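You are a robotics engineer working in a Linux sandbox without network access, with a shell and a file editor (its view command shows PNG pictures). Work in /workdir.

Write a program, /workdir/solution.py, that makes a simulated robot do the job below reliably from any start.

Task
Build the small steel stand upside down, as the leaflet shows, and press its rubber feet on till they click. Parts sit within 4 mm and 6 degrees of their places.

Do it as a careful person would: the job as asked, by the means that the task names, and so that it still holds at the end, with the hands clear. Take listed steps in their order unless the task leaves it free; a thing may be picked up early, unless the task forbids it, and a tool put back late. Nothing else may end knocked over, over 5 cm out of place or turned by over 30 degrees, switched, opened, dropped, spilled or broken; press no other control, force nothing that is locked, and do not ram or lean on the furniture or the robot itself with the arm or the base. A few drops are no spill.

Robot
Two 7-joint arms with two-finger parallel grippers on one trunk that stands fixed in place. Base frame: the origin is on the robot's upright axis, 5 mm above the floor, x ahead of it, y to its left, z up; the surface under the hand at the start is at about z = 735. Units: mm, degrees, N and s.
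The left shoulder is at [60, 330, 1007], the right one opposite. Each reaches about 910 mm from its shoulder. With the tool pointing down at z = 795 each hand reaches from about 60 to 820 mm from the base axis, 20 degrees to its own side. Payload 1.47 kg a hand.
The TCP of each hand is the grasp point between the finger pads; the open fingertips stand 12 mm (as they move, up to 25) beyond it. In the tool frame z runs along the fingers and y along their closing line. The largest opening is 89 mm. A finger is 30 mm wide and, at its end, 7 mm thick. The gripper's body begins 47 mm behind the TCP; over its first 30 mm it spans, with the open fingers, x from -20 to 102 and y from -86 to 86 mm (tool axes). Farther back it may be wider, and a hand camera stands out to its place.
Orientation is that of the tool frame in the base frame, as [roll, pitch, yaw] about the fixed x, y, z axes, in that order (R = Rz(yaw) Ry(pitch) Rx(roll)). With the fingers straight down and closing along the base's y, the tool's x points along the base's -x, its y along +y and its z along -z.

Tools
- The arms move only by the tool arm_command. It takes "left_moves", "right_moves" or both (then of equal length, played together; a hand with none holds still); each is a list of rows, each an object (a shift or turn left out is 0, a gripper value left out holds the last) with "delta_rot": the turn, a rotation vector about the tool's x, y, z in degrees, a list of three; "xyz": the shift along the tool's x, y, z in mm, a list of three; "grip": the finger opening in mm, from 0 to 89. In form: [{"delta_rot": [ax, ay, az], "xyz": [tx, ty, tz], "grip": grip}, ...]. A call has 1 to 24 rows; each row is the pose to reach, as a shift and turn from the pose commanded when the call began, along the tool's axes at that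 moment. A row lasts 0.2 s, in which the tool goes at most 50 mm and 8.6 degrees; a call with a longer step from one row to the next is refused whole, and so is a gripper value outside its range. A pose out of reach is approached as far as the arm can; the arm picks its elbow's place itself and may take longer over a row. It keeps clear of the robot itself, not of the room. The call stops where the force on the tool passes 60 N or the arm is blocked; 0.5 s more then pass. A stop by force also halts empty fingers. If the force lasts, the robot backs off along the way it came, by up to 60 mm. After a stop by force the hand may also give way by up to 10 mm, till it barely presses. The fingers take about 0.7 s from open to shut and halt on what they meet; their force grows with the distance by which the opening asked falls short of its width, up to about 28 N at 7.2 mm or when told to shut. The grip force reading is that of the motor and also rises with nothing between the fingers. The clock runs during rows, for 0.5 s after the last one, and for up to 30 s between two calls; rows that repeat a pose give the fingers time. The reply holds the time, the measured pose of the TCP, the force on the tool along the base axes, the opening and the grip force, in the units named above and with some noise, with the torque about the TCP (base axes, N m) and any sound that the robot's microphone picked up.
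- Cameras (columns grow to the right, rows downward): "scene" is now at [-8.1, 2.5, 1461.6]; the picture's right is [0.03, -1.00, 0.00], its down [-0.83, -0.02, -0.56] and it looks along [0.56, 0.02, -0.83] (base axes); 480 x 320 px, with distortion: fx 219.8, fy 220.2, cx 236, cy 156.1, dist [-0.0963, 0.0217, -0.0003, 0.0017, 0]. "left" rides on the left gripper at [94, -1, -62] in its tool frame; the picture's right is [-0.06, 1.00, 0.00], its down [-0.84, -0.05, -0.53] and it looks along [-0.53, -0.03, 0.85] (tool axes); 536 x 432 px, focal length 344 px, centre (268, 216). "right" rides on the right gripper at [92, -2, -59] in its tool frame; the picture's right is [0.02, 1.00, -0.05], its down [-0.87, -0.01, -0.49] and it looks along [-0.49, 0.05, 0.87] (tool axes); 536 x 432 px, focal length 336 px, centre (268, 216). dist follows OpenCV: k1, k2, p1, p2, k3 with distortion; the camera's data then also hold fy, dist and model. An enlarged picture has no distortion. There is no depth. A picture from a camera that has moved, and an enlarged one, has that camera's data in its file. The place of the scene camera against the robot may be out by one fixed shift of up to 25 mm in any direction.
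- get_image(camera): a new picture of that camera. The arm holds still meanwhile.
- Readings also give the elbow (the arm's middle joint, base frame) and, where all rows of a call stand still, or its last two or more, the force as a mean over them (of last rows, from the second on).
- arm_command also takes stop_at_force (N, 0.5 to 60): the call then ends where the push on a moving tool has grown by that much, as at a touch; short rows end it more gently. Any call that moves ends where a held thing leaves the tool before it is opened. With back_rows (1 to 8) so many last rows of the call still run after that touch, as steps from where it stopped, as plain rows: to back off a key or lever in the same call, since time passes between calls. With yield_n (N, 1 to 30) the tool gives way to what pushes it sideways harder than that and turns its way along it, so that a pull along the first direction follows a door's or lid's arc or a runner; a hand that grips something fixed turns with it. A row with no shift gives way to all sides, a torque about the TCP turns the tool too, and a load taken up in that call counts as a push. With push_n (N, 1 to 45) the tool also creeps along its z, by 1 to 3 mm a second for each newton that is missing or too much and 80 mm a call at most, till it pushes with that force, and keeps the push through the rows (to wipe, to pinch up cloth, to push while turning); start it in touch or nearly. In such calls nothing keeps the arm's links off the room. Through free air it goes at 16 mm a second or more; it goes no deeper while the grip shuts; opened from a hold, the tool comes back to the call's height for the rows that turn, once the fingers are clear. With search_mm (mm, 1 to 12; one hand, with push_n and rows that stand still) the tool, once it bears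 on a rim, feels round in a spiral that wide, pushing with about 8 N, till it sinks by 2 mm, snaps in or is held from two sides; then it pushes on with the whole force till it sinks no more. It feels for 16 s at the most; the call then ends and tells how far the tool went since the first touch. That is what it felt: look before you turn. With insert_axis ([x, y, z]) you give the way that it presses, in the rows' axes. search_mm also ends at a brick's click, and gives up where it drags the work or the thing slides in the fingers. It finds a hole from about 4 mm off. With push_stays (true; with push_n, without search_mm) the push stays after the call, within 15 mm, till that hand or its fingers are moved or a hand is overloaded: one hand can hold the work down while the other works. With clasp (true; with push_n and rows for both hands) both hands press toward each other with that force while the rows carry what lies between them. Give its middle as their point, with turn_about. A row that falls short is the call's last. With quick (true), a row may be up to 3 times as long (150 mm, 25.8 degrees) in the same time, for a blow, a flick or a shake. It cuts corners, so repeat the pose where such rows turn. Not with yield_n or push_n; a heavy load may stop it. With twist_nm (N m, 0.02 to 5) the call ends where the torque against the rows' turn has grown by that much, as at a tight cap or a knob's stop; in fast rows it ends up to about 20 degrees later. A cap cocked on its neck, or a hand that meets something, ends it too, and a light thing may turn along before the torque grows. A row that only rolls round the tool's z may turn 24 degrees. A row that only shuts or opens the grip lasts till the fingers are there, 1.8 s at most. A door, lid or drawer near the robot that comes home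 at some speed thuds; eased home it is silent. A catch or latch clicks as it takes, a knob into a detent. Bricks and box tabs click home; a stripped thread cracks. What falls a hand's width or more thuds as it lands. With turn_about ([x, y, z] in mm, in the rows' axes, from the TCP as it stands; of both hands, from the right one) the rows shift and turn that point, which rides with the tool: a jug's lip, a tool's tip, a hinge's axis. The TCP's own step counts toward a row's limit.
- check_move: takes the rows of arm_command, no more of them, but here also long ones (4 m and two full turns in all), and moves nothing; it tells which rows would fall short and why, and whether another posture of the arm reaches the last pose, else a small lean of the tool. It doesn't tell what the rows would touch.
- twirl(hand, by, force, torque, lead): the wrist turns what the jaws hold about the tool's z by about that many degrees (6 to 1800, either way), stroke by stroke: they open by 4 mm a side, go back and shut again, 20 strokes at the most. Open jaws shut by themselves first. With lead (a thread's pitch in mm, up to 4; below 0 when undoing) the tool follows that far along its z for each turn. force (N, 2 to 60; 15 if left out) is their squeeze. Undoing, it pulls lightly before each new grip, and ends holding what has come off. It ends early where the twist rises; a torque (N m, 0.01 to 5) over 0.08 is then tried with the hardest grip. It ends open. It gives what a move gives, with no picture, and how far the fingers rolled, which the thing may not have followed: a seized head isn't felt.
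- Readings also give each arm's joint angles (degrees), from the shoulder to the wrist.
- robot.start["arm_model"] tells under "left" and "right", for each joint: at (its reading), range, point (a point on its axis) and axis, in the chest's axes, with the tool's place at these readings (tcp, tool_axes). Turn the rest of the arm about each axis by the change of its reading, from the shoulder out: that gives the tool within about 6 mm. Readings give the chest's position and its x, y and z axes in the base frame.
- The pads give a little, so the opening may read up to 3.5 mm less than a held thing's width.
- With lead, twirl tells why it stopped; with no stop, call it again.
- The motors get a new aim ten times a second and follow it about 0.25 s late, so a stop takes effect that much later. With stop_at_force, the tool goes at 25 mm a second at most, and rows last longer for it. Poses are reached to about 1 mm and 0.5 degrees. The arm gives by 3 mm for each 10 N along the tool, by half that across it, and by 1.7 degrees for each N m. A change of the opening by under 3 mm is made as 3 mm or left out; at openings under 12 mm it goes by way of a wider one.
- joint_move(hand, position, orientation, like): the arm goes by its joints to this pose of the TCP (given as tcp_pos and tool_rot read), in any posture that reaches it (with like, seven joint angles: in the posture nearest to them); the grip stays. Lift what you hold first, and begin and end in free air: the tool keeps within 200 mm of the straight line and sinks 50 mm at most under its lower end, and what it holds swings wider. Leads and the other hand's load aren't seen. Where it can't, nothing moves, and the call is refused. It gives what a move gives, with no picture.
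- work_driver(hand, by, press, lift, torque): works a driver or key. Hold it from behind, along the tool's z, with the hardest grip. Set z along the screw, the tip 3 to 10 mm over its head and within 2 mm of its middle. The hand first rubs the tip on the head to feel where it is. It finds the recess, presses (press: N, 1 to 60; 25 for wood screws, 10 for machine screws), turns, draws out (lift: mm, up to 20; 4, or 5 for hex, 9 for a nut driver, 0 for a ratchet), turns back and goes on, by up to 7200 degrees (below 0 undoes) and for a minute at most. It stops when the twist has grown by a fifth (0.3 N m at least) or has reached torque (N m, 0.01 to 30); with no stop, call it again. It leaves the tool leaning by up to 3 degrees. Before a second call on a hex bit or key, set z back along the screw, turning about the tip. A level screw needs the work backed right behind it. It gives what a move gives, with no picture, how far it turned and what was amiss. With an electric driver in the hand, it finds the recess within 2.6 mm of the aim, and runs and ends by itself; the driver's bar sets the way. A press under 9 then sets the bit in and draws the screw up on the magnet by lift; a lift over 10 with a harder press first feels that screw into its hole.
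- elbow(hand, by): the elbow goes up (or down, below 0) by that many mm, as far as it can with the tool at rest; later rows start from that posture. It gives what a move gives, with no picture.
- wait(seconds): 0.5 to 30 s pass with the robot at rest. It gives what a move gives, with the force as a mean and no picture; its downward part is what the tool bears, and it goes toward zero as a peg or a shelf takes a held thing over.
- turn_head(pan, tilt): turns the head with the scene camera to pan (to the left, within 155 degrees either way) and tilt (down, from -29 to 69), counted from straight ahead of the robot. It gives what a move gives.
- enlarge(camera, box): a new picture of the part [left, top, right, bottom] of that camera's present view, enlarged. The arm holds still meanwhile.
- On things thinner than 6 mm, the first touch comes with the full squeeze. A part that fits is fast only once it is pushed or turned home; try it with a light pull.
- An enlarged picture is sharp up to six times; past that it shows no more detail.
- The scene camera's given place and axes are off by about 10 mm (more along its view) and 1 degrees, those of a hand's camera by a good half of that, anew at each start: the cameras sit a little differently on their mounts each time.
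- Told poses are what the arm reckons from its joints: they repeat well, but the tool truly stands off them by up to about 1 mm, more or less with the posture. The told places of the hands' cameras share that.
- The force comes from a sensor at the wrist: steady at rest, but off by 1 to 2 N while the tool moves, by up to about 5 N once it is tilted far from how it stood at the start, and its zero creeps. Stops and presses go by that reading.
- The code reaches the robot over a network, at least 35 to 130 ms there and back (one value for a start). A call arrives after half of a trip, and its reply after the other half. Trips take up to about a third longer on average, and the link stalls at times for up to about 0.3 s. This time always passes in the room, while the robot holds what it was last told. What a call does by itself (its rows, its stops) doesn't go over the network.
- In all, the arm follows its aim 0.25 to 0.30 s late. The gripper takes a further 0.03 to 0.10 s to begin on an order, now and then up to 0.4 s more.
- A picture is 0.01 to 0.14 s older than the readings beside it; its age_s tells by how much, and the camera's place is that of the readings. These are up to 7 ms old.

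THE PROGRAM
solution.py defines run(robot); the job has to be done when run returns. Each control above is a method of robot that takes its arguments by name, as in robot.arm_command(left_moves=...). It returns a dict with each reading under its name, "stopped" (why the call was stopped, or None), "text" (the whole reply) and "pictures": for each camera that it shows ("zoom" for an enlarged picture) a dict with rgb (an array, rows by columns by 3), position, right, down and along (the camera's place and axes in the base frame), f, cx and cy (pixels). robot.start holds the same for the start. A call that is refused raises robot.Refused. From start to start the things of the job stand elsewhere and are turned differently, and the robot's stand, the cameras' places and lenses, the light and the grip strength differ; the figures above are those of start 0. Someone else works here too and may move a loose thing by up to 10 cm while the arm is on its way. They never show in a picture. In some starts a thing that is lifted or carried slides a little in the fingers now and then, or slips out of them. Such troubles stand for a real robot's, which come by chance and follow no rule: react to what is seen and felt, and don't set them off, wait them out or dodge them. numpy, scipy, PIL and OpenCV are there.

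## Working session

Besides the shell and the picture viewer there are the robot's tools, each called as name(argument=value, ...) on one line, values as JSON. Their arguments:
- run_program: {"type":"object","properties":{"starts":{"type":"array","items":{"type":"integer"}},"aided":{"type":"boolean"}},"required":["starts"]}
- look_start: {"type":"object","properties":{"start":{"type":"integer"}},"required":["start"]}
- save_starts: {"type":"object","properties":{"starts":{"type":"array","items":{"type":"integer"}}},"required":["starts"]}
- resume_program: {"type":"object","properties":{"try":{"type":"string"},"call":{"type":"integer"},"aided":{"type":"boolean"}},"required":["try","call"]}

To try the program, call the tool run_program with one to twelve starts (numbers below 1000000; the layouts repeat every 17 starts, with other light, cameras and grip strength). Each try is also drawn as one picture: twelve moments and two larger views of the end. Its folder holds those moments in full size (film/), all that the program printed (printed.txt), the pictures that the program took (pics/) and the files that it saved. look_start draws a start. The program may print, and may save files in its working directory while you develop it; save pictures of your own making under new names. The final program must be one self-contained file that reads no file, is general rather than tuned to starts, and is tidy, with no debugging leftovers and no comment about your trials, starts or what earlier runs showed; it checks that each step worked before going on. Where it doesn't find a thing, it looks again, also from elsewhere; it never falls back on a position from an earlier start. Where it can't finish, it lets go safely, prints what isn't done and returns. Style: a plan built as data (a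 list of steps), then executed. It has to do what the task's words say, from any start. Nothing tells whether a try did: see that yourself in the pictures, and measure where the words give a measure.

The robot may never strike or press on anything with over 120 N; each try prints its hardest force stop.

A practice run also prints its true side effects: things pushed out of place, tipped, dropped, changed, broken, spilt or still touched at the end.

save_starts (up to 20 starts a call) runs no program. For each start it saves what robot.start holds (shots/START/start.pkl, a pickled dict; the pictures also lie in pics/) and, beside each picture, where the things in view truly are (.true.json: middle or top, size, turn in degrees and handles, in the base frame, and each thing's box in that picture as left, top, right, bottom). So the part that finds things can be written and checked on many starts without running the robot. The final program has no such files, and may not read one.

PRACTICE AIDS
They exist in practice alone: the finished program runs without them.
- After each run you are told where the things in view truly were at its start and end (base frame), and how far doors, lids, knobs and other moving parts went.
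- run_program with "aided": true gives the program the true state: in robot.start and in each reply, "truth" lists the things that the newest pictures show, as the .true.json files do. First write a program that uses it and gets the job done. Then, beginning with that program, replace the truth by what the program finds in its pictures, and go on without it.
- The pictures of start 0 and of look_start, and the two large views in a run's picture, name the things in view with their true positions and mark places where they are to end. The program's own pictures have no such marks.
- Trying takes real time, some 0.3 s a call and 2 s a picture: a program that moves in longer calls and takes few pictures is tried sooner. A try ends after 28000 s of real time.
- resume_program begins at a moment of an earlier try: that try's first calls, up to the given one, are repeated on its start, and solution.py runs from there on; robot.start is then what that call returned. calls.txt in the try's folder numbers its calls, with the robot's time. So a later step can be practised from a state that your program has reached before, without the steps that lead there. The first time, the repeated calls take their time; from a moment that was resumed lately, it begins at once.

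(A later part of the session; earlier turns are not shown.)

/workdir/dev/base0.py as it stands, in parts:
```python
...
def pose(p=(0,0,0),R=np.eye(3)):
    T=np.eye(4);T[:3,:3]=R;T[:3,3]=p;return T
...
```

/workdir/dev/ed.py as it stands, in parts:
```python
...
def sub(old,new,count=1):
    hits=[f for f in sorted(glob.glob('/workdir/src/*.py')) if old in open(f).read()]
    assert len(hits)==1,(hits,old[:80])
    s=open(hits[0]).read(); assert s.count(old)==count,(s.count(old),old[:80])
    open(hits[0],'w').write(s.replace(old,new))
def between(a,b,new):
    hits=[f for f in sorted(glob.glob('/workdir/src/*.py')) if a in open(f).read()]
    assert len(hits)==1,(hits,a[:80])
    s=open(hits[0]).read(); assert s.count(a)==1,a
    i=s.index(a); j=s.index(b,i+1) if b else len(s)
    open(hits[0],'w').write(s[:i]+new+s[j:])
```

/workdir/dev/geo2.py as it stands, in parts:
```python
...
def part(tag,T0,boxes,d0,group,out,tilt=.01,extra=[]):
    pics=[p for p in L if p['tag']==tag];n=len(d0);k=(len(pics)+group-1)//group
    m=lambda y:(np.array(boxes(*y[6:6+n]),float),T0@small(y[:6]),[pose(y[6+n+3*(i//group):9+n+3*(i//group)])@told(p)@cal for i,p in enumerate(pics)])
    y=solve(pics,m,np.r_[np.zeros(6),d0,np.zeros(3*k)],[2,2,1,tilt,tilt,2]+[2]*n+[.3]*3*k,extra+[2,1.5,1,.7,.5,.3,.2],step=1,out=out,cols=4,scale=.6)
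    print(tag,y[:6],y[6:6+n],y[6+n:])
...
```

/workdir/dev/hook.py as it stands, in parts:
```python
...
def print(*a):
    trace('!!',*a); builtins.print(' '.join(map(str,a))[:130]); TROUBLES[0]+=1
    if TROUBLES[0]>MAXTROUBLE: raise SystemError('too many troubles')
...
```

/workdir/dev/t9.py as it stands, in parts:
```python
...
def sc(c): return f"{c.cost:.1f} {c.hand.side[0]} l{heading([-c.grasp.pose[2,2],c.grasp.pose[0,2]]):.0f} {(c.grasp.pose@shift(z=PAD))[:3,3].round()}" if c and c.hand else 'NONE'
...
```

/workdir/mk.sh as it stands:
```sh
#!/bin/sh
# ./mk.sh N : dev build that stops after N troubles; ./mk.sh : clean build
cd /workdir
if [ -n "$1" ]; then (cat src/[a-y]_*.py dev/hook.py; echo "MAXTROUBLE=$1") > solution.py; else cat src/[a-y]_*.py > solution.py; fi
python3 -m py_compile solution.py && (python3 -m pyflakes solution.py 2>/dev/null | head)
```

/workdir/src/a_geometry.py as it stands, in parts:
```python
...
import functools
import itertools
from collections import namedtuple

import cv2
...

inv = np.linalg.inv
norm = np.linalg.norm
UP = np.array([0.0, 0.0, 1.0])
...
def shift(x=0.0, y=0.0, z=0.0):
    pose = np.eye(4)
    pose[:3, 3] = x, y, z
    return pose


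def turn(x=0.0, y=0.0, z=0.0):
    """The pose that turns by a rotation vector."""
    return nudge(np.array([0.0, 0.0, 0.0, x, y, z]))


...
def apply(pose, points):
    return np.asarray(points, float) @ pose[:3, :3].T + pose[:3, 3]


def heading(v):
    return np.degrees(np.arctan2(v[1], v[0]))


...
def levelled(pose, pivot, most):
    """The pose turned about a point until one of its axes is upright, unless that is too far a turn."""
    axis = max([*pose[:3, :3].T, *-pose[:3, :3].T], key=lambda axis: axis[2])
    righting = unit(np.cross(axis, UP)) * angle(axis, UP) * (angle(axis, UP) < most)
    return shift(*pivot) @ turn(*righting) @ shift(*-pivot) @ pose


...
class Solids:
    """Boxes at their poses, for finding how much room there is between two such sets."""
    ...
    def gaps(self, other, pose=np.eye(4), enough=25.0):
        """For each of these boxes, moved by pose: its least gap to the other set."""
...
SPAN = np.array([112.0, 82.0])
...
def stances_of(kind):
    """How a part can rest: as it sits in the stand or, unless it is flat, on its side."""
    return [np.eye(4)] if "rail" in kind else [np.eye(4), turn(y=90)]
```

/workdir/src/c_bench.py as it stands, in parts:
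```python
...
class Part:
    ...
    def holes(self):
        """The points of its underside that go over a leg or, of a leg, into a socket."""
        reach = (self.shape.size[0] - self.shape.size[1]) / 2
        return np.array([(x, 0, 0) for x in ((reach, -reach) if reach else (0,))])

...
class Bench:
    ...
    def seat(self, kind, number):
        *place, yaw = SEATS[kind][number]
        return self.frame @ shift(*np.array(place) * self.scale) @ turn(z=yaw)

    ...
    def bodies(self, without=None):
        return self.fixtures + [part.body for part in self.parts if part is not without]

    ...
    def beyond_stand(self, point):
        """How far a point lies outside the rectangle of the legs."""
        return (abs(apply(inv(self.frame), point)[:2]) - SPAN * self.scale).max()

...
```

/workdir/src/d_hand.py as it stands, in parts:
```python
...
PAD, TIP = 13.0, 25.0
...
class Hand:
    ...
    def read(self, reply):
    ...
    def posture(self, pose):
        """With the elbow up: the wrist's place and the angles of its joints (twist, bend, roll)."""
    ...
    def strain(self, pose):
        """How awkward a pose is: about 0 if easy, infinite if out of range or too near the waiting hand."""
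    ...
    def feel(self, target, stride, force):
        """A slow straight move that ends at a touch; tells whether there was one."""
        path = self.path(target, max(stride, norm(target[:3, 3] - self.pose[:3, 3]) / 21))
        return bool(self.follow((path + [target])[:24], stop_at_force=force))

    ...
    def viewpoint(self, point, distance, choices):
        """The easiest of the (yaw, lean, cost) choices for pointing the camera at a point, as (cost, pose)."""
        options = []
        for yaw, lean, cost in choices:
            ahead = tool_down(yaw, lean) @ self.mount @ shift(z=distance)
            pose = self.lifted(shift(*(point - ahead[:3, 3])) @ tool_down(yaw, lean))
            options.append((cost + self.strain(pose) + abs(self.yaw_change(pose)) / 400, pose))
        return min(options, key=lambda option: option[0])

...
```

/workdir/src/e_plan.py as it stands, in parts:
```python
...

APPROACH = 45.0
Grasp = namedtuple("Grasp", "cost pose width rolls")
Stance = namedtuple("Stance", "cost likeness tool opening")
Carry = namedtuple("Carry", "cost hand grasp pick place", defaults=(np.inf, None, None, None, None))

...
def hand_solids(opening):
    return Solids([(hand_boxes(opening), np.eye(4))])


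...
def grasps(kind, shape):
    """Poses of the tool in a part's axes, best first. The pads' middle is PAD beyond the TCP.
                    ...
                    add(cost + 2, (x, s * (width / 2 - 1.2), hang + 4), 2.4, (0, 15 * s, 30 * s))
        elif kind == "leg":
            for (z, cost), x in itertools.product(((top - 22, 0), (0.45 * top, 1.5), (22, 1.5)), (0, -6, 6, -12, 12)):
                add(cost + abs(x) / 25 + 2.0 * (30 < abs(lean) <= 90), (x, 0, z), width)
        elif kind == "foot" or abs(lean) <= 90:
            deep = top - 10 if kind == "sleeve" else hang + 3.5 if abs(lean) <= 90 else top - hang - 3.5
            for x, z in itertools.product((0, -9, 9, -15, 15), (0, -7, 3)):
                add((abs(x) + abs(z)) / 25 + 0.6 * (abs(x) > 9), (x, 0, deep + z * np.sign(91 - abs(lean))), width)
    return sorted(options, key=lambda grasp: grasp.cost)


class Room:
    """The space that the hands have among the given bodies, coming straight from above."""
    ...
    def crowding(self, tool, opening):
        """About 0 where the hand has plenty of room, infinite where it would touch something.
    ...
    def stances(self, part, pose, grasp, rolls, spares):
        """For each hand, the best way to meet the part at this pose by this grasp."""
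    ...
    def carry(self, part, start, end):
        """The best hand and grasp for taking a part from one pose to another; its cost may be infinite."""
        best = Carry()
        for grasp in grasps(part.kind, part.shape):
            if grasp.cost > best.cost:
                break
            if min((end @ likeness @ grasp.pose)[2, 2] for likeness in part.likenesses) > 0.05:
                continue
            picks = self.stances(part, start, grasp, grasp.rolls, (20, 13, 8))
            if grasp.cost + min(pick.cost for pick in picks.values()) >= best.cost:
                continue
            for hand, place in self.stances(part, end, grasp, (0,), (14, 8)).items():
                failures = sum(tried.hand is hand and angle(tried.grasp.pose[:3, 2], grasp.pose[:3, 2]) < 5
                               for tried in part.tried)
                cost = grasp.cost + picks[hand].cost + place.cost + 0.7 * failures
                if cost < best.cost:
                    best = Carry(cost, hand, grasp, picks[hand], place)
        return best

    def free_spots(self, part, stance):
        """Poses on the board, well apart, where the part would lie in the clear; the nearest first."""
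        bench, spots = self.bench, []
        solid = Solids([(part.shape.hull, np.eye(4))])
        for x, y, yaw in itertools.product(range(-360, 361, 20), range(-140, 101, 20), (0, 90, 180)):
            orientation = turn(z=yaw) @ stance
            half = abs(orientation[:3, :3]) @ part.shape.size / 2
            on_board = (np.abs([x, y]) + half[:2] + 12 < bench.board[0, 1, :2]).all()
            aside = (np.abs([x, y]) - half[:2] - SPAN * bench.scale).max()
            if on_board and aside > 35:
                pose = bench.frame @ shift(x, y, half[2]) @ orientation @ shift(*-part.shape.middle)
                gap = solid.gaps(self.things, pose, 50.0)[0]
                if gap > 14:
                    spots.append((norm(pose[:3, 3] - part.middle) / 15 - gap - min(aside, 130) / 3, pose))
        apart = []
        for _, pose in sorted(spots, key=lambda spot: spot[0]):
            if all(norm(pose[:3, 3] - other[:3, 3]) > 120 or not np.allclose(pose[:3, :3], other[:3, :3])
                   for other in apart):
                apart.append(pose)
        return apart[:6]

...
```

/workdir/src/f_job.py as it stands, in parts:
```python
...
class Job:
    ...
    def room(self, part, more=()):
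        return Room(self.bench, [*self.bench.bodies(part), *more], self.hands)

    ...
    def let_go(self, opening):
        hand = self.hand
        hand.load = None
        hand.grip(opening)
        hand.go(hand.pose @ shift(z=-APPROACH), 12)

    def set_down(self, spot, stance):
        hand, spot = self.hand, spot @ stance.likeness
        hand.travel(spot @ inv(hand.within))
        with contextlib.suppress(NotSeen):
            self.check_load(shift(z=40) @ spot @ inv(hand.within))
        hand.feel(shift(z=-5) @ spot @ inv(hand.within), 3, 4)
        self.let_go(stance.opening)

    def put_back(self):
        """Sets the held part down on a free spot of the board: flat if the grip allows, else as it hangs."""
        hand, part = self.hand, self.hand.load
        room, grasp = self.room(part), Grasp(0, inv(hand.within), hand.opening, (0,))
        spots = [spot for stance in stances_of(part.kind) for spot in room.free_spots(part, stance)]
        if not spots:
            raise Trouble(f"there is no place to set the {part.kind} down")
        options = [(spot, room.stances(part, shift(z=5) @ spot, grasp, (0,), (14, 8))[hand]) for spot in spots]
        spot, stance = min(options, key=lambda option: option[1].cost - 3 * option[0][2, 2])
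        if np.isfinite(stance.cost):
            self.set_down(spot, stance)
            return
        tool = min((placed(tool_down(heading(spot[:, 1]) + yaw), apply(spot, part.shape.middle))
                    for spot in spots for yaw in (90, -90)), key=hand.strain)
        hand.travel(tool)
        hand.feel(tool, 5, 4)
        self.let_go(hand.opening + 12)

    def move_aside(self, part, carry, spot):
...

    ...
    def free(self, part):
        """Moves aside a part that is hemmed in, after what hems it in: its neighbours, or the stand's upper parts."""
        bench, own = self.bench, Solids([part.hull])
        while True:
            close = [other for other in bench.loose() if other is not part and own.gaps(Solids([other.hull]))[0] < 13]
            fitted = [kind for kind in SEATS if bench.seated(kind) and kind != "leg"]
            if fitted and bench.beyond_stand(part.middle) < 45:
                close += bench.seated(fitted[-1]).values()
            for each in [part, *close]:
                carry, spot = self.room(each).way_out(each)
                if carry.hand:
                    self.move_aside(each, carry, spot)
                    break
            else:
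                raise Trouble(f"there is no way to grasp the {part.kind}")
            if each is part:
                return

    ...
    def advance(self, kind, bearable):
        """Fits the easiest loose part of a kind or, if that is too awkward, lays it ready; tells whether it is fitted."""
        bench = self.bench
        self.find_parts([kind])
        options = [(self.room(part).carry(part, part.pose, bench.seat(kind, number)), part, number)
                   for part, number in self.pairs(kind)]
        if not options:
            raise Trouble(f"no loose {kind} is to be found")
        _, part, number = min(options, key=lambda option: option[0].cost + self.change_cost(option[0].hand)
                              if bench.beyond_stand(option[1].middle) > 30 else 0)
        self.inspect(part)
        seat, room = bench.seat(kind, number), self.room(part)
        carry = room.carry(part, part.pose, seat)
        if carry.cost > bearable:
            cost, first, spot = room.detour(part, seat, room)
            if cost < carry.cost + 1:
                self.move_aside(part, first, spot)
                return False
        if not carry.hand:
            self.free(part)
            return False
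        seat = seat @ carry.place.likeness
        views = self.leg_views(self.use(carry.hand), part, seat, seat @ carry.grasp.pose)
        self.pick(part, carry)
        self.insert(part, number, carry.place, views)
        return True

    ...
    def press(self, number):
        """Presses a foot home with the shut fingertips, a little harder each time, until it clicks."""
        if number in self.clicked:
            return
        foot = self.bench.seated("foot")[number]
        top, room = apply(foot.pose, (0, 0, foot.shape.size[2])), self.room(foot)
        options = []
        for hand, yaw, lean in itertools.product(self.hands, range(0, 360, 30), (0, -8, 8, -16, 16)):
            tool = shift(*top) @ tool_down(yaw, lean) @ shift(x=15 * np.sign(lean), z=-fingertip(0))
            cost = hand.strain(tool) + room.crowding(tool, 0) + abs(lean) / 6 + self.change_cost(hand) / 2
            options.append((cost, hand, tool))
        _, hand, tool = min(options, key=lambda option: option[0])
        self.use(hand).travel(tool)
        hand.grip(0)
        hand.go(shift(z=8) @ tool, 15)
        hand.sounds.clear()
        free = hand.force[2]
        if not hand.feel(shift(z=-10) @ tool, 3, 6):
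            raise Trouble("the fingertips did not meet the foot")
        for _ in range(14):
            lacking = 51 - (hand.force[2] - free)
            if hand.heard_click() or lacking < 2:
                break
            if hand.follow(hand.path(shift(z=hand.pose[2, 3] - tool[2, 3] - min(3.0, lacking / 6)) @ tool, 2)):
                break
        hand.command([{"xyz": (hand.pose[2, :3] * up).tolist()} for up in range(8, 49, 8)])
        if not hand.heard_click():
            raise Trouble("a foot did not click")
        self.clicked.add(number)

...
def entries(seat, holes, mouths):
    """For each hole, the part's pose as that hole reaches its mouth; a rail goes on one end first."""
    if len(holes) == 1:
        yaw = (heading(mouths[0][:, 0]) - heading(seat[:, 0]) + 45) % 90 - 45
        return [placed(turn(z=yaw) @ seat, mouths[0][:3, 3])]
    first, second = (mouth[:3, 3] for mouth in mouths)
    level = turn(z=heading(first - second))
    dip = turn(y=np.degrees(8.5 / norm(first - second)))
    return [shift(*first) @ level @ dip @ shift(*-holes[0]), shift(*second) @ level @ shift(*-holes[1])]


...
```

```bash
cd /workdir; cat src/b_view.py; cat dev/hook.py dev/lib.py dev/ed.py dev/sum.sh dev/ctx.sh
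```

```text
# ---------------------------------------------------------------------------- pictures

def camera_pose(picture):
    pose = shift(*picture["position"])
    axes = np.array([picture["right"], picture["down"], picture["along"]]).T
    pose[:3, :3] = Rotation.from_matrix(axes).as_matrix()
    return pose


def sample(image, pixels):
    pixels = pixels.astype(np.float32)
    return cv2.remap(image, pixels[..., 0], pixels[..., 1], cv2.INTER_LINEAR,
                     borderMode=cv2.BORDER_REPLICATE)


class View:
    """One picture from a hand camera, with the camera's pose and the fingers that are in it."""

    DIRECTIONS = 8

    def __init__(self, picture, correction, fingers):
        self.rgb = np.asarray(picture["rgb"])
        self.size = np.array(self.rgb.shape[1::-1])
        self.focal = picture["f"]
        self.centre = np.array([picture["cx"], picture["cy"]]) - 0.5
        self.told = camera_pose(picture)
        self.pose = self.told @ correction
        self.fingers = fingers
        self.tone = cv2.GaussianBlur(16 * np.sqrt(self.rgb.astype(np.float32) + 4), (0, 0), 0.8)
        self.ridge_maps = {}

    def carried_to(self, tool):
        """The same picture of what the hand holds, as if taken with the hand at another pose."""
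        view = copy.copy(self)
        view.pose, view.fingers = tool @ inv(self.fingers[1]) @ self.pose, (self.fingers[0], tool)
        return view

    def project(self, points, pose=None):
        local = apply(inv(self.pose if pose is None else pose), points)
        return self.focal * local[..., :2] / np.maximum(local[..., 2:], 1) + self.centre

    def covers(self, pixels, border=3):
        return ((pixels > border) & (pixels < self.size - 1 - border)).all(-1)

    def pixel_size(self, point):
        return max(apply(inv(self.pose), point)[2], 30) / self.focal

    def on_plane(self, pixels, z):
        """Where the rays through these pixels meet the level z."""
        flat = (np.asarray(pixels) - self.centre) / self.focal
        rays = flat @ self.pose[:3, :2].T + self.pose[:3, 2]
        return self.pose[:3, 3] + rays * (z - self.pose[2, 3]) / np.minimum(rays[..., 2:], -0.05)

    def silhouette(self, bodies, grow=0):
        mask = np.zeros(self.rgb.shape[:2], np.uint8)
        for boxes, pose in bodies:
            for pixels in self.project(apply(pose, corners(boxes))):
                outline = cv2.convexHull(np.clip(pixels, -2e4, 2e4).round().astype(np.int32))
                cv2.fillConvexPoly(mask, outline, 1)
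        return cv2.dilate(mask, np.ones((2 * grow + 1,) * 2, np.uint8)) > 0

    def sees(self, points, bodies):
        """Which points are in the picture and hidden neither by the bodies nor by the fingers."""
        seen = self.covers(self.project(points))
        for boxes, pose in [*bodies, self.fingers]:
            local = inv(pose)
            seen[seen] = ~screened(boxes, apply(local, points[seen]), apply(local, self.pose[:3, 3]))
        return seen

    def colours(self):
        """For each of the kit's colours, how much each pixel looks like it (0 to 1)."""
        red, green, blue = np.log(self.tone).transpose(2, 0, 1)
        bluish, reddish = (blue - red - 0.07) / 0.06, (red - green - np.median(red - green) - 0.1) / 0.08
        dark = (np.percentile(self.tone.max(-1), 60) * 0.8 - self.tone.max(-1)) / 25
        return {name: np.clip(likeness, 0, 1).astype(np.float32) for name, likeness in (
            ("blue", bluish), ("red", reddish), ("black", np.minimum(dark, 1 - reddish)),
            ("grey", np.minimum(1 - reddish, 2.5 - bluish)))}

    def rectangles(self, size, covered):
        """How much each pixel seems to lie within a rectangle of edges of that size, in pixels."""
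        reach = int(max(size))
        around = np.mgrid[-reach:reach + 1, -reach:reach + 1].T
        ridges = self.ridges(2) * ~covered

        def sides(k, length, apart):
            along, across = abs(around @ turn(z=180 * k / self.DIRECTIONS)[:2, :2]).transpose(2, 0, 1)
            lines = (along < 0.4 * length) & (abs(across - apart / 2) < 1.5)
            return cv2.filter2D(ridges[k], cv2.CV_32F, lines / lines.sum() / 170)

        best = np.max([np.minimum(sides(k, *size), sides(k - self.DIRECTIONS // 2, *size[::-1]))
                       for k in range(self.DIRECTIONS)], 0)
        return cv2.dilate(best, (norm(around, axis=-1) < 0.2 * sum(size)).astype(np.uint8))

    def ridges(self, width):
        """For each direction: how clear an edge runs that way within width pixels (0 to 1)."""
        if width not in self.ridge_maps:
            dx, dy = (cv2.Sobel(self.tone, cv2.CV_32F, *order, scale=1 / 8) for order in ((1, 0), (0, 1)))
            doubled = ((dy - 1j * dx) ** 2).sum(-1)
            clear = np.clip((np.sqrt(abs(doubled)) - 2.5) / 6, 0, 1)
            disc = cv2.getStructuringElement(cv2.MORPH_ELLIPSE, (2 * width - 1,) * 2)
            layers = []
            for k in range(self.DIRECTIONS):
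                match = np.clip(3 * np.cos(np.angle(doubled) - 2 * np.pi * k / self.DIRECTIONS) - 1.6, 0, 1)
                layers.append(cv2.GaussianBlur(cv2.dilate(clear * match, disc), (0, 0), 0.5 * width))
            self.ridge_maps[width] = (255 * np.array(layers)).astype(np.uint8)
        return self.ridge_maps[width]

    def edges_near(self, points, ways, reach):
        """Looks across model edges, up to reach mm, for the edges in the picture.

        Gives the pixels found, the normals that were followed, and where there was an edge.
        """
        pixels = self.project(points)
        along = unit(self.project(points + 0.1 * ways) - pixels)
        normals = along[:, ::-1] * (1, -1)
        reach = max(1.5, reach / self.pixel_size(points.mean(0)))
        steps = np.arange(-int(reach) - 2, int(reach) + 3)
        line = pixels[:, None] + steps[:, None] * normals[:, None]
        strips = [sample(self.tone, line + aside * along[:, None]) for aside in (-2, 0, 2)]
        profile = sum(strips) / 3
        slope = norm(profile[:, 2:] - profile[:, :-2], axis=-1) / 2
        askew = norm(strips[2] - strips[0], axis=-1)[:, 2:-2] / 4
        before, here, after, steps = slope[:, :-2], slope[:, 1:-1], slope[:, 2:], steps[2:-2]
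        peak = (here >= before) & (here > after) & (here > 3.0) & (here > 2 * askew)
        merit = peak * np.minimum(here, 15) * np.exp(-1.5 * (steps / reach) ** 2)
        best = np.arange(len(points)), merit.argmax(1)
        bend = np.minimum(before[best] - 2 * here[best] + after[best], -1e-6)
        offset = steps[best[1]] + 0.5 * (before[best] - after[best]) / bend
        return pixels + offset[:, None] * normals, normals, peak[best]


def fit_edges(shape, views, model, leeway, reaches, bodies=()):
    """Finds the numbers for which a shape's edges lie on those in the views.

    model(numbers) gives the shape's pose and the cameras' poses; leeway is how far each number
    is expected to be from 0. Gives the numbers and how well the views support them (0 to 1).
    """
    leeway, views = np.asarray(leeway, float), [copy.copy(view) for view in views]
    free = np.eye(len(leeway))
    x = np.zeros(len(leeway))
    for stage, reach in enumerate(reaches):
        pose, cameras = model(x * leeway)
        points, ways = apply(pose, shape.points), shape.ways @ pose[:3, :3].T
        for view, camera in zip(views, cameras):
            view.pose = camera
        if stage % 3 == 0:
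            shown = [np.flatnonzero(view.sees(points, [(shape.boxes, pose), *bodies])
                                    & (abs((unit(points - view.pose[:3, 3]) * ways).sum(1)) < 0.94))
                     for view in views]
        matches = []
        for k, (view, seen) in enumerate(zip(views, shown)):
            if len(seen):
                pixels, normals, found = view.edges_near(points[seen], ways[seen], reach)
                slack = max(0.4, 0.25 * reach / view.pixel_size(points[seen].mean(0)))
                matches.append((k, seen[found], pixels[found], normals[found] / slack))
        if sum(len(match[1]) for match in matches) < 12:
            return x * leeway, 0.0

        def misfit(x):
            pose, cameras = model(x * leeway)
            points = apply(pose, shape.points)
            return np.concatenate([((views[k].project(points[own], cameras[k]) - pixels) * normals).sum(1)
                                   for k, own, pixels, normals in matches])

        errors = misfit(x)
        slopes = np.array([(misfit(x + 1e-4 * step) - errors) / 1e-4 for step in free])
        for _ in range(5):
            weighted = slopes / (1 + errors ** 2) / 4
            step = -np.linalg.solve(weighted @ slopes.T + free, weighted @ errors + x)
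            x, errors = x + step, errors + step @ slopes
    hits = np.concatenate([match[1] for match in matches])[abs(errors) < 3]
    return x * leeway, shape.support(shape.ways[hits].sum(0), shape.ways[np.concatenate(shown)].sum(0))


def narrowing(reach):
    return [r for r in (10, 7, 5, 3.5, 2.5, 1.8, 1.2, 0.8, 0.5, 0.3) if r <= reach]


def refine(shape, pose, views, leeway, reach, bodies=(), axes=None):
    """The pose near the given one that fits the views best, and its support.

    leeway: three shifts and three turns in the given axes, else in the base's, at the shape's middle.
    Each camera is allowed to be a little off its told place.
    """
    axes = shift(*apply(pose, shape.middle)) if axes is None else axes
    within = inv(axes) @ pose

    def model(x):
        return axes @ nudge(x[:6]) @ within, [shift(*off) @ view.pose for off, view in zip(x[6:].reshape(-1, 3), views)]

    doubt = [0.1 + norm(view.pose[:3, 3] - axes[:3, 3]) / 600 for view in views]
    x, support = fit_edges(shape, views, model, [*leeway, *np.repeat(doubt, 3)], narrowing(reach), bodies)
    return model(x)[0], support


def best_fit(shape, pose, views, leeway, reach, bodies=(), axes=None, thrift=0.008):
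    """Like refine, but also from poses round the given one, in case that one leads to the wrong edges.

    thrift is the support that a fit has to gain for each of the first few mm that it moves the shape.
    """
    axes = shift(*apply(pose, shape.middle)) if axes is None else axes
    scatter = np.random.default_rng(0).normal(size=(20, 6)) * leeway
    steps = [np.zeros(6)] + [s * step for step in np.diag(leeway) if step.max() >= 1 for s in SIGNS]

    def merit(fit):
        return fit[1] - thrift * min(norm(apply(fit[0] - pose, shape.points), axis=1).mean(), 4)

    best = refine(shape, pose, views, leeway, 1.8, bodies, axes)
    for from_best, offsets, reach in (False, steps, reach), (False, 0.5 * scatter, 1.8), (True, 0.3 * scatter[:10], 1.2):
        for offset in offsets:
            if best[1] < 0.88:
                start = axes @ nudge(offset) @ inv(axes) @ (best[0] if from_best else pose)
                best = max(best, refine(shape, start, views, leeway, reach, bodies, axes), key=merit)
    return best


def evidence(shape, pose, views, bodies):
    """Edge points that the views bear out, less half of those that they should show and don't."""
    total = 0.0
    for view in views:
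        fitted = refine(shape, pose, [view], [0.5] * 6, 1.8, bodies)[0]
        points, ways = apply(fitted, shape.points), shape.ways @ fitted[:3, :3].T
        seen = view.sees(points, [(shape.boxes, fitted), *bodies])
        if seen.any():
            total += 1.5 * view.edges_near(points[seen], ways[seen], 0.6)[2].sum() - 0.5 * seen.sum()
    return total


def scan(shape, turns, middles, views, covered, step):
    """Tries each turn at each of its places for the shape's middle; gives the best pose.

    covered holds a mask for each view of the pixels that show other things.
    """
    points, ways, showing = shape.sketch
    points, ways = (each @ turns[:, :3, :3].transpose(0, 2, 1) for each in (points - shape.middle, ways))
    centre = middles.mean((0, 1))
    total, count = np.zeros(middles.shape[:2]), np.full(middles.shape[:2], 10.0)
    for view, mask in zip(views, covered):
        toward_eye = (view.pose[:3, 3] - centre) @ turns[:, :3, :3]
        shown = showing[(toward_eye @ Shape.SIGHT_LINES.T).argmax(1)]
        along = view.project(centre + points + ways) - view.project(centre + points)
        direction = np.rint(heading(along.T).T / 180 * View.DIRECTIONS).astype(int) % View.DIRECTIONS
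        local = (apply(inv(view.pose), middles).astype(np.float32)[:, :, None]
                 + (points @ view.pose[:3, :3]).astype(np.float32)[:, None])
        zoom = view.focal / np.maximum(local[..., 2], 1)
        column, row = (np.clip((local[..., k] * zoom + float(view.centre[k] + 0.5)).astype(np.int32),
                               0, view.size[k] - 1) for k in (0, 1))
        counted = shown[:, None] & np.pad(~mask[1:-1, 1:-1], 1)[row, column]
        ridges = view.ridges(int(np.ceil(0.55 * step / view.pixel_size(centre))))
        total += (ridges[direction[:, None], row, column] * counted).sum(-1)
        count += counted.sum(-1)
    best = np.unravel_index((total / count).argmax(), total.shape)
    return shift(*middles[best]) @ turns[best[0]] @ shift(*-shape.middle)


def spot_frame(view, level):
    """Finds the frame as a blue rectangle; gives its rough pose and scale, or None."""
    cell = 3.0
    steps = cell * np.arange(-130, 131)
    grid = np.stack([*np.meshgrid(steps, steps, indexing="ij"), np.zeros((len(steps),) * 2)], -1)
    ground = grid + view.on_plane(view.centre, level + 10)
    pixels = view.project(ground)
    blue = sample(view.colours["blue"], pixels) * view.covers(pixels)
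    best, found = 0.55, None
    for yaw, scale in itertools.product(range(-180, 0, 3), (0.86, 0.91, 0.96, 1.01, 1.06)):
        outside = (abs(apply(turn(z=-yaw), grid[70:-70, 70:-70])[..., :2]) / scale - SPAN).max(-1)
        band, beside = abs(outside) < 14, (abs(outside) > 18) & (abs(outside) < 30)
        merit = cv2.filter2D(blue, -1, band / band.sum() - beside / beside.sum(),
                             borderType=cv2.BORDER_CONSTANT)
        if merit.max() > best:
            x, y, _ = ground[np.unravel_index(merit.argmax(), merit.shape)]
            best, found = merit.max(), (shift(x, y, level) @ turn(z=yaw), scale)
    return found


def calibrate(shape, pose, scale, views, scale_leeway):
    """Fits the frame's pose and scale and the error of the camera's mount to views from all round."""
    def model(x):
        size = np.diag([scale + x[12]] * 3 + [1])
        return pose @ nudge(x[:6]) @ size, [view.told @ nudge(x[6:12]) for view in views]

    leeway = [10, 10, 15, 0.05, 0.05, 3, 5, 5, 10, 0.6, 0.6, 0.6, scale_leeway]
    x, support = fit_edges(shape, views, model, leeway, [14, 14, 10, 7, 5, 3.5, 2.5] + narrowing(3.5))
    return pose @ nudge(x[:6]), scale + x[12], nudge(x[6:12]), support

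# ---- dev hooks
import pickle, time, traceback, builtins
np.set_printoptions(precision=2, suppress=True, linewidth=200)
LOG=[]; TAG=['']; TRACE=open('trace.txt','w'); FITS=[]; CALLS=[0]; JOB=[]; T0=time.time(); TROUBLES=[0]
def trace(*a): builtins.print(*a,file=TRACE,flush=True)
def print(*a):
    trace('!!',*a); builtins.print(' '.join(map(str,a))[:130]); TROUBLES[0]+=1
    if TROUBLES[0]>MAXTROUBLE: raise SystemError('too many troubles')
def pp(T): return f"{T[:3,3].round(1)} z{T[:3,2].round(3)} yaw {heading(T[:,0]):.1f}"
_vinit=View.__init__
def _v(self,picture,correction,fingers):
    _vinit(self,picture,correction,fingers); self.n=len(LOG); CALLS[0]+=fingers is not None
    LOG.append(dict(picture=dict(picture,rgb=None),correction=correction,fingers=fingers,tag=TAG[-1])); trace('    pic',self.n,'f',picture['f'])
View.__init__=_v
_read=Hand.read
def _r(self,reply):
    _read(self,reply); w,tw,b,r=self.posture(self.pose); CALLS[0]+=reply['t']>0
    trace(f"    {self.side[0]} #{CALLS[0]} t={reply['t']}",self.pose[:3,3],'tilt',swing(self.pose)[0][:2].round(1),'yaw',round(swing(self.pose)[1],1),'q',np.round(reply[self.side+'_joint angles']).astype(int),f'd{norm(w-self.shoulder):.0f} ey{self.elbow[1]:.0f}','F',self.force,'o',self.opening,[l[:90] for l in reply['text'].splitlines() if not l.startswith(('left','right','chest','head','t:','stops so','hardest'))] or '')
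Hand.read=_r
def wrap(cls,name,show=lambda *a:'',after=None):
    f=getattr(cls,name)
    def g(self,*a,**k):
        TAG.append(name); trace('>',name,show(self,*a),f'(real {time.time()-T0:.0f})')
        try: out=f(self,*a,**k)
        except Trouble as e: trace('< trouble',name,e); raise
        finally: TAG.pop()
        if after: trace('<',name,after(self,out,*a))
        return out
    setattr(cls,name,g)
    for i,s in enumerate(PLAN):
        if s[1] is f: PLAN[i]=(s[0],g,*s[2:])
def sc(c): return f"cost {c.cost:.1f} {c.hand.side} w{c.grasp.width:.0f} lean {heading([-c.grasp.pose[2,2],c.grasp.pose[0,2]]):.0f} {c.grasp.pose[:3,3].round()} open {c.pick.opening}/{c.place.opening}"
wrap(Job,'__init__',after=lambda j,o,*a:JOB.append(j))
wrap(Job,'find_frame',after=lambda j,o:f"{pp(j.bench.frame)} s {j.bench.scale:.4f} "+' '.join(f"{h.correction[:3,3]}{turn_of(h.correction)}" for h in j.hands))
wrap(Job,'fit',lambda j,*a:a)
wrap(Job,'make_room');wrap(Job,'free');wrap(Job,'recover');wrap(Job,'press',lambda j,n:n);wrap(Job,'set_down',lambda j,s,*a:pp(s))
wrap(Job,'inspect',lambda j,p:f"{p.kind} {p.middle}",lambda j,o,p:f"{p.middle} {pp(p.pose)}")
wrap(Job,'pick',lambda j,p,c:f"{p.kind} {sc(c)}")
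wrap(Job,'insert',lambda j,p,n,s,v:f"{p.kind} {n}",lambda j,o,p,n,s,v:f"{p.kind} {n} off {p.middle-apply(j.bench.seat(p.kind,n),p.shape.middle)} tilt {angle(p.pose[:3,2],UP):.1f}")
wrap(Job,'thread',after=lambda j,o,*a:f"{j.hand.load.kind} {o}")
wrap(Job,'find_mouths',after=lambda j,o,seat,holes,v:' '.join(f"{m[:3,3]-h}" for m,h in zip(o,apply(seat,holes))))
wrap(Hand,'line_up',after=lambda h,o,t,p:(apply(h.pose,p)-apply(t,p)).round(2).tolist())
wrap(Hand,'feel',after=lambda h,o,t,*a:f"{o} {h.pose[:3,3]-t[:3,3]} {turn_of(h.pose@inv(t))}")
wrap(Bench,'find',lambda b,k,v,pr:(FITS.append(dict(find=k,views=[x.n for x in v],parts=[(p.kind,p.pose,p.seat) for p in b.parts])),k,len(FITS)-1)[1:],lambda b,o,k,v,pr:f'{k} {pr} '+' '.join(f"{p.middle.round()}t{angle(p.pose[:3,2],UP):.0f}" for p in b.loose(k)))
wrap(Bench,'forget',lambda b,p:f"{p.kind} {p.middle}")
_bf=best_fit
def best_fit(shape,pose,views,leeway,reach,bodies=(),axes=None,**k):
    out=_bf(shape,pose,views,leeway,reach,bodies,axes,**k);A=shift(*apply(pose,shape.middle)) if axes is None else axes;d=inv(A)@out[0]@inv(pose)@A
    kind=([k for k,s in JOB[0].bench.shapes.items() if shape is not JOB[0].bench.leg_end and np.array_equal(s.boxes,shape.boxes)]+['leg_end'])[0]
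    FITS.append(dict(kind=kind,pose=pose,views=[v.n for v in views],leeway=leeway,reach=reach,bodies=bodies,axes=axes,out=out,tag=TAG[-1],held=isinstance(shape,HeldShape)))
    trace(f'  FIT {len(FITS)-1} {TAG[-1]} {kind} sup {out[1]:.2f} d',d[:3,3],turn_of(d),'pics',FITS[-1]['views']);return out
_run=run
def run(robot):
    try: _run(robot)
    except SystemError: pass
    except Exception: trace(traceback.format_exc()); builtins.print(traceback.format_exc()[-400:])
    finally:
        b=JOB[0].bench;pickle.dump(dict(log=LOG,fits=FITS,F=b and b.frame,s=b and b.scale),open('log.pkl','wb'))
import sys,glob,json,pickle,time
sys.path.insert(0,'/workdir')
from mont import mont
from PIL import Image
for _f in sorted(glob.glob('/workdir/src/[a-y]_*.py')): exec(compile(open(_f).read(),_f,'exec'))
np.set_printoptions(precision=2,suppress=True,linewidth=170)
def loadpic(stem):
    p=json.load(open(stem+'.json'));p['rgb']=np.array(Image.open(stem+'.png').convert('RGB'));return p
def overlay(view,items,im=None):
    im=view.rgb.copy() if im is None else im
    for shape,pose in items:
        P=apply(pose,shape.points);P=P[view.sees(P,[(shape.boxes,pose)])]
        for u in view.project(P): cv2.circle(im,tuple((u*16).round().astype(int)),10,(255,255,0),-1,cv2.LINE_AA,4)
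    return im
def loadrun(d):
    D=pickle.load(open(d+'/log.pkl','rb'));files=sorted(f for f in glob.glob(d+'/pics/*.png') if '/000_' not in f)
    files=sorted(files,key=lambda f:int(f.split('/')[-1].split('_')[0]))
    for e,f in zip(D['log'][2:],files): e['file']=f
    return D
def view(e):
    return View(dict(e['picture'],rgb=np.array(Image.open(e['file']).convert('RGB'))),e['correction'],e['fingers'])
import glob
def sub(old,new,count=1):
    hits=[f for f in sorted(glob.glob('/workdir/src/*.py')) if old in open(f).read()]
    assert len(hits)==1,(hits,old[:80])
    s=open(hits[0]).read(); assert s.count(old)==count,(s.count(old),old[:80])
    open(hits[0],'w').write(s.replace(old,new))
def between(a,b,new):
    hits=[f for f in sorted(glob.glob('/workdir/src/*.py')) if a in open(f).read()]
    assert len(hits)==1,(hits,a[:80])
    s=open(hits[0]).read(); assert s.count(a)==1,a
    i=s.index(a); j=s.index(b,i+1) if b else len(s)
    open(hits[0],'w').write(s[:i]+new+s[j:])
#!/bin/sh
grep -E '^!!|^< insert|^< thread .* False|^> pick|^> set_down|^< trouble|Error' runs/$1/trace.txt | cut -c1-${2:-120}
#!/bin/sh
# ctx.sh run pattern before [nth] [after]
f=runs/$1/trace.txt; n=$(grep -n -E "$2" $f | sed -n "${4:-1}p" | cut -d: -f1)
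sed -n "$((n-$3)),$((n+${5:-0}))p" $f | grep -v -E '^    pic|^> (feel|line_up|find_mouths|thread)|^< trouble' | sed -E 's/ t=[0-9.]+//; s/ q \[[^]]*\]//; s/ +/ /g; s/\(real [0-9]+\)//' | cut -c1-${W:-170}
```

```bash
cd /workdir/dev; cat > t10.py <<'E'
exec(open('t9.py').read().split("R=Room(B,B.bodies(p),H);S=")[0])
R=Room(B,B.bodies(p),H);S=B.seat('foot',2)
print(B.beyond_stand(p.middle),apply(inv(B.frame),p.middle), B.shapes['foot'].size)
from collections import Counter
print(Counter(round(heading([-g.pose[2,2],g.pose[0,2]])) for g in grasps('foot',B.shapes['foot'])))
for g in grasps('foot',B.shapes['foot']):
    st=R.stances(p,p.pose,g,(0,),(20,13,8)); c=min(s.cost for s in st.values())
    if np.isfinite(c): print(round(heading([-g.pose[2,2],g.pose[0,2]])),(g.pose@shift(z=PAD))[:3,3].round(),round(c,1),end=' | ')
print()
for spot in R.free_spots(p,stances_of('foot')[1]):
    print(apply(inv(B.frame),apply(spot,p.shape.middle)).round(),spot[:3,2].round(),sc(R.carry(p,spot,S)),'|',sc(R.carry(p,p.pose,spot)))
E
python3 t10.py
```

```text
[345.63 136.76 755.31] [-0. -0.  1.] 4.609745502471924
{'leg': 228, 'long rail': 115, 'short rail': 109, 'sleeve': 195, 'foot': 318}
92.45016144393509 [-198.72  -94.61    7.88] [26.57 26.57 18.98]
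Counter({0: 15, -15: 15, 15: 15, -165: 15, -90: 15, 90: 15, 165: 15, 180: 15, -75: 14, 75: 14, -105: 14, 105: 14, -150: 13, 150: 13, -30: 12, 30: 12, -60: 12, 60: 12, -120: 12, 120: 12, -45: 11, 45: 11, -135: 11, 135: 11})
-165 [0. 0. 0.] 0.7 | -150 [ 0.  0. -2.] 0.8 | -135 [ 0.  0. -4.] 1.0 | 150 [ 0.  0. -2.] 0.2 | 165 [0. 0. 0.] 0.2 | 180 [0. 0. 3.] 0.5 | -165 [ 0.  0. -3.] 0.7 | -150 [ 0.  0. -5.] 0.8 | -135 [ 0.  0. -7.] 1.0 | 150 [ 0.  0. -5.] 0.1 | 165 [ 0.  0. -3.] 0.2 | 180 [0. 0. 0.] 0.5 | -165 [-9.  0.  0.] 0.7 | -165 [9. 0. 0.] 0.7 | -150 [-9.  0. -2.] 0.8 | -150 [ 9.  0. -2.] 0.8 | -135 [-9.  0. -4.] 1.0 | -135 [ 9.  0. -4.] 1.0 | 150 [-9.  0. -2.] 1.3 | 150 [ 9.  0. -2.] 0.1 | 165 [-9.  0.  0.] 0.2 | 165 [9. 0. 0.] 0.3 | 180 [-9.  0.  3.] 0.6 | 180 [9. 0. 3.] 0.8 | -165 [-9.  0. -3.] 0.7 | -165 [ 9.  0. -3.] 0.7 | -150 [-9.  0. -5.] 0.8 | -150 [ 9.  0. -5.] 0.8 | -135 [-9.  0. -7.] 1.0 | 150 [-9.  0. -5.] 1.0 | 150 [ 9.  0. -5.] 0.1 | 165 [-9.  0. -3.] 0.2 | 165 [ 9.  0. -3.] 0.2 | 180 [-9.  0.  0.] 0.6 | 180 [9. 0. 0.] 0.8 | -165 [-15.   0.   0.] 0.9 | -165 [15.  0.  0.] 0.7 | -150 [-15.   0.  -2.] 0.8 | -135 [-15.   0.  -4.] 1.0 | 150 [15.  0. -2.] 0.1 | 165 [-15.   0.   0.] 0.2 | 165 [15.  0.  0.] 0.5 | 180 [-15.   0.   3.] 0.6 | 180 [15.  0.  3.] 0.8 | -165 [-15.   0.  -3.] 0.9 | -165 [15.  0. -3.] 0.7 | -150 [-15.   0.  -5.] 0.8 | 150 [15.  0. -5.] 0.1 | 165 [-15.   0.  -3.] 0.2 | 165 [15.  0. -3.] 0.5 | 180 [-15.   0.   0.] 0.6 | 180 [15.  0.  0.] 0.8 | 
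[-260. -100.   13.] [-0.  1. -0.] 2.4 l l-90 [ 0.  0. 18.] | NONE
[-260.  -80.   13.] [ 1.  0. -0.] 2.5 l l75 [-9.  0. 21.] | NONE
[-260. -100.   13.] [ 0. -1.  0.] 2.6 l l-75 [ 9.  0. 21.] | NONE
[-220.   20.   13.] [-0.  1. -0.] 1.9 l l-60 [ 9.  0. 22.] | NONE
[-220.   20.   13.] [ 0. -1.  0.] 1.9 l l-90 [ 0.  0. 18.] | NONE
[-220.   40.   13.] [ 1.  0. -0.] 1.9 l l60 [-9.  0. 22.] | NONE
```

```bash
cd /workdir/dev; cat > t10.py <<'E'
exec(open('t9.py').read().split("R=Room(B,B.bodies(p),H);S=")[0])
R=Room(B,B.bodies(p),H);S=B.seat('foot',2)
for spot in R.free_spots(p,stances_of('foot')[1]):
    print(apply(inv(B.frame),apply(spot,p.shape.middle)).round(),spot[:3,2].round())
    for g in grasps('foot',B.shapes['foot']):
        l=round(heading([-g.pose[2,2],g.pose[0,2]]));o=(g.pose@shift(z=PAD))[:3,3].round()
        if l==150 and o[2]==-2 and abs(o[0])==9:
            for lk in p.likenesses:
                t=spot@lk@g.pose
                if t[2,2]<-0.1: print('  ',o,t[:3,2].round(2),t[:3,3].round(),[round(h.strain(t),1) for h in H],np.round(H[1].posture(t)[1:]),round(norm(H[1].posture(t)[0]-H[1].shoulder)),R.crowding(t,35),hand_solids(35).gaps(R.ground,t).round()[[0,2,4,6,8,9,10,11]])
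E
python3 t10.py
```

```text
[345.63 136.76 755.31] [-0. -0.  1.] 4.663422346115112
{'leg': 228, 'long rail': 115, 'short rail': 109, 'sleeve': 195, 'foot': 318}
[-260. -100.   13.] [-0.  1. -0.]
   [-9.  0. -2.] [-0.1   0.86 -0.5 ] [336. 174. 776.] [inf, inf] [118.  45. 154.] 414 inf [ 4. 10. 25. 25. 25. 25. 18. 25.]
   [ 9.  0. -2.] [-0.1   0.86 -0.5 ] [336. 174. 758.] [inf, inf] [120.  46. 156.] 419 inf [-14.  -8.   7.  17.  17.  16.  -0.  25.]
[-260.  -80.   13.] [ 1.  0. -0.]
   [-9.  0. -2.] [ 0.86  0.1  -0.5 ] [330. 197. 776.] [inf, np.float64(1.8)] [  88.   55. -143.] 469 0.0 [ 4. 10. 25. 25. 25. 25. 25. 25.]
   [ 9.  0. -2.] [ 0.86  0.1  -0.5 ] [330. 197. 758.] [inf, np.float64(1.9)] [  89.   55. -145.] 473 inf [-14.  -8.   7.  17.  17.  16.  11.  25.]
[-260. -100.   13.] [ 0. -1.  0.]
   [-9.  0. -2.] [ 0.1  -0.86 -0.5 ] [331. 220. 776.] [inf, inf] [  26.  129. -151.] 758 1.7739290758479176 [ 4. 10. 25. 25. 25. 25. 18. 25.]
   [ 9.  0. -2.] [ 0.1  -0.86 -0.5 ] [331. 220. 758.] [inf, inf] [  25.  127. -152.] 759 inf [-14.  -8.   7.  17.  17.  16.  -0.  25.]
[-220.   20.   13.] [-0.  1. -0.]
   [-9.  0. -2.] [-0.1   0.86 -0.5 ] [460. 148. 776.] [inf, np.float64(1.7)] [ 99.  49. 143.] 474 inf [ 4. 10. 25. 25. 25. 25. 18. 25.]
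   [ 9.  0. -2.] [-0.1   0.86 -0.5 ] [460. 148. 758.] [inf, np.float64(1.7)] [101.  49. 145.] 478 inf [-14.  -8.   7.  17.  17.  16.  -0.  25.]
[-220.   20.   13.] [ 0. -1.  0.]
   [-9.  0. -2.] [ 0.1  -0.86 -0.5 ] [454. 194. 776.] [inf, inf] [  33.  124. -143.] 776 1.1744454467192846 [ 4. 10. 25. 25. 25. 25. 18. 25.]
   [ 9.  0. -2.] [ 0.1  -0.86 -0.5 ] [454. 194. 758.] [inf, inf] [  33.  123. -143.] 778 inf [-14.  -8.   7.  17.  17.  16.  -0.  25.]
[-220.   40.   13.] [ 1.  0. -0.]
   [-9.  0. -2.] [ 0.86  0.1  -0.5 ] [454. 171. 776.] [inf, np.float64(1.8)] [ 100.   47. -142.] 483 0.0 [ 4. 10. 25. 25. 25. 25. 18. 25.]
   [ 9.  0. -2.] [ 0.86  0.1  -0.5 ] [454. 171. 758.] [inf, np.float64(1.9)] [ 102.   48. -144.] 487 inf [-14.  -8.   7.  17.  17.  16.  -0.  25.]
```

```bash
cd /workdir/dev; cat > /tmp/p.py <<'E'
exec(open('/workdir/dev/ed.py').read())
between('    def free_spots(self, part, stance):', None, '''    def free_spots(self, part, stances):
        """Poses on the board, each well apart from its like, where the part would lie in the clear; nearest first."""
        bench, orientations, spots = self.bench, [], []
        for stance, yaw in itertools.product(stances, range(0, 360, 45)):
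            if not any(np.allclose(turn(z=yaw) @ stance @ likeness, other)
                       for likeness in part.likenesses for other in orientations):
                orientations.append(turn(z=yaw) @ stance)
        solid = Solids([(part.shape.hull, np.eye(4))])
        for orientation in orientations:
            half, free = abs(orientation[:3, :3]) @ part.shape.size / 2, []
            for x, y in itertools.product(range(-360, 361, 20), range(-140, 101, 20)):
                on_board = (np.abs([x, y]) + half[:2] + 12 < bench.board[0, 1, :2]).all()
                aside = (np.abs([x, y]) - half[:2] - SPAN * bench.scale).max()
                pose = bench.frame @ shift(x, y, half[2]) @ orientation @ shift(*-part.shape.middle)
                if on_board and aside > 35 and (gap := solid.gaps(self.things, pose, 50.0)[0]) > 14:
                    free.append((norm(pose[:3, 3] - part.middle) / 15 - gap - min(aside, 130) / 3, pose))
            while free:
                spots.append(min(free, key=first))
                free = [spot for spot in free if norm(spot[1] - spots[-1][1]) > 110]
        return [pose for _, pose in sorted(spots, key=first)]

    def way_out(self, part, onward=lambda spot: 0):
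        """The best way to a free spot, given what it costs to go on from there: the cost, the carry and the spot."""
        best = np.inf, Carry(), None
        for tried, spot in enumerate(self.free_spots(part, stances_of(part.kind)[:1 if part.upright else 2])):
            if best[0] < 1 + tried / 2:
                break
            further = onward(spot)
            if further < best[0]:
                carry = self.carry(part, part.pose, spot)
                best = min(best, (carry.cost + further, carry, spot), key=first)
        return best

    def detour(self, part, end, later):
        """The best way out from where the part can go on to its end, in the room that there is later."""
        return self.way_out(part, lambda spot: later.carry(part, spot, end).cost)
''')
sub('''inv = np.linalg.inv
''','''first = operator.itemgetter(0)
inv = np.linalg.inv
''')
sub('import itertools\n','import itertools\nimport operator\n')
sub('''spots = [spot for stance in stances_of(part.kind) for spot in room.free_spots(part, stance)]''','''spots = room.free_spots(part, stances_of(part.kind))''')
sub('''carry, spot = self.room(each).way_out(each)''','''_, carry, spot = self.room(each).way_out(each)''')
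sub('''            cost, first, spot = room.detour(part, seat, room)
            if cost < carry.cost + 1:
                self.move_aside(part, first, spot)''','''            cost, *way = room.detour(part, seat, room)
            if cost < carry.cost + 1:
                self.move_aside(part, *way)''')
sub('''    first, second = (mouth[:3, 3] for mouth in mouths)
    level = turn(z=heading(first - second))
    dip = turn(y=np.degrees(8.5 / norm(first - second)))
    return [shift(*first) @ level @ dip @ shift(*-holes[0]), shift(*second) @ level @ shift(*-holes[1])]''','''    near, far = (mouth[:3, 3] for mouth in mouths)
    level = turn(z=heading(near - far))
    dip = turn(y=np.degrees(8.5 / norm(near - far)))
    return [shift(*near) @ level @ dip @ shift(*-holes[0]), shift(*far) @ level @ shift(*-holes[1])]''')
sub('return min(options, key=lambda option: option[0])','return min(options, key=first)')
sub('_, hand, tool = min(options, key=lambda option: option[0])','_, hand, tool = min(options, key=first)')
sub('return sorted(options, key=lambda grasp: grasp.cost)','return sorted(options, key=first)')
E
python3 /tmp/p.py; python3 t9.py
```

```text
[345.63 136.76 755.31] [-0. -0.  1.] 4.505664825439453
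{'leg': 228, 'long rail': 115, 'short rail': 109, 'sleeve': 195, 'foot': 318}
NONE 0.06641793251037598
12.840438526994559 11.2 l l150 [-9.  0. -2.] 1.7 l l-90 [ 0.  0. 18.] 36.053213357925415
3.5 r l-75 [  6.   0. 139.] | 3.4 3.4 r l-75 [  6.   0. 139.] 1
3.6 r l60 [-12.   0. 139.] | 3.8 3.8 r l60 [-12.   0. 139.] 2
3.6 r l-75 [  6.   0. 139.] | 3.6 3.5 r l-75 [  6.   0. 139.] 1
3.9 r l-90 [  0.   0. 139.] | 3.9 3.7 r l-90 [  0.   0. 139.] 2
4.2 l l-75 [  6.   0. 139.] | 4.0 3.8 l l-75 [  6.   0. 139.] 2
3.5 r l-75 [  6.   0. 139.] | 3.2 3.1 r l-75 [  6.   0. 139.] 1
```

```bash
cd /workdir/dev; nproc; free -g | head -2; cat > /tmp/p.py <<'E'
exec(open('/workdir/dev/ed.py').read())
sub('''        best = np.inf, Carry(), None
        for tried, spot in enumerate(self.free_spots(part, stances_of(part.kind)[:1 if part.upright else 2])):
''','''        best, stances = (np.inf, Carry(), None), stances_of(part.kind)[:1 if part.upright else 2]
        if part.kind == "foot" and part.pose[2, 2] < -0.8:
            stances = [ALMOST_LYING]
        for tried, spot in enumerate(self.free_spots(part, stances)):
''')
sub('''APPROACH = 45.0
''','''APPROACH = 45.0
TOO_AWKWARD = 9.0
ALMOST_LYING = turn(y=105)
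''')
sub('''                if cost < best.cost:
                    best = Carry(''','''                if cost < min(best.cost, TOO_AWKWARD):
                    best = Carry(''')
sub('''        hand, spot = self.hand, spot @ stance.likeness
''','''        hand, part, spot = self.hand, self.hand.load, spot @ stance.likeness
''')
sub('''        hand.feel(shift(z=-5) @ spot @ inv(hand.within), 3, 4)
        self.let_go(stance.opening)
''','''        hand.feel(shift(z=-5) @ spot @ inv(hand.within), 3, 4)
        self.let_go(stance.opening)
        part.pose = levelled(part.pose, part.middle, 25)
''')
E
python3 /tmp/p.py; python3 t9.py | head -4; grep -c '^    pic' ../runs/017_start2/trace.txt; tail -3 ../runs/017_start2/trace.txt | cut -c1-200; grep -E '^> (fit|press|make_room|find_frame)' ../runs/017_start2/trace.txt | tr '\n' ' '
```

```text
2
               total        used        free      shared  buff/cache   available
Mem:               3           0           3           0           0           3
[345.63 136.76 755.31] [-0. -0.  1.] 4.284893751144409
{'leg': 228, 'long rail': 115, 'short rail': 109, 'sleeve': 195, 'foot': 318}
NONE 0.06052684783935547
4.545911333904199 1.9 l l-135 [ 0.  0. -4.] 2.7 l l-75 [ 9.  0. 21.] 6.59047794342041
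228
    r #863 t=1437.8 [ 403.8 -178.8  991.1] tilt [-0.6  2. ] yaw -30.0 q [ 20 -17   4 130   1  69  52] d387 ey-339 F [ 0.4  0.1 -0.6] o 12.0 
    r #864 t=1440.3 [ 410.  -460.  1096.5] tilt [-0.1  0.1] yaw 0.0 q [ 13 -23 -26 116 -10  85 -11] d449 ey-369 F [ 0.4  0.5 -0.4] o 12.0 
!! The stand is built and its feet are pressed on.
> find_frame  (real 0) > make_room  (real 74) > fit ('leg', 1) (real 147) > fit ('leg', 2) (real 210) > fit ('leg', 3) (real 269) > fit ('leg', 4) (real 329) > fit ('long rail', 1) (real 389) > fit ('long rail', 2) (real 474) > fit ('short rail', 1) (real 562) > fit ('short rail', 2) (real 647) > fit ('sleeve', 1) (real 734) > fit ('sleeve', 2) (real 825) > fit ('sleeve', 3) (real 897) > fit ('sleeve', 4) (real 977) > fit ('foot', 1) (real 1049) > fit ('foot', 1) (real 1084) > fit ('foot', 2) (real 1211) > fit ('foot', 3) (real 1287) > fit ('foot', 4) (real 1394) > press 0 (real 1467) > press 1 (real 1527) > press 2 (real 1583) > press 3 (real 1632) 
```

```bash
cd /workdir; ./mk.sh 12
```

```text
(no output)
```

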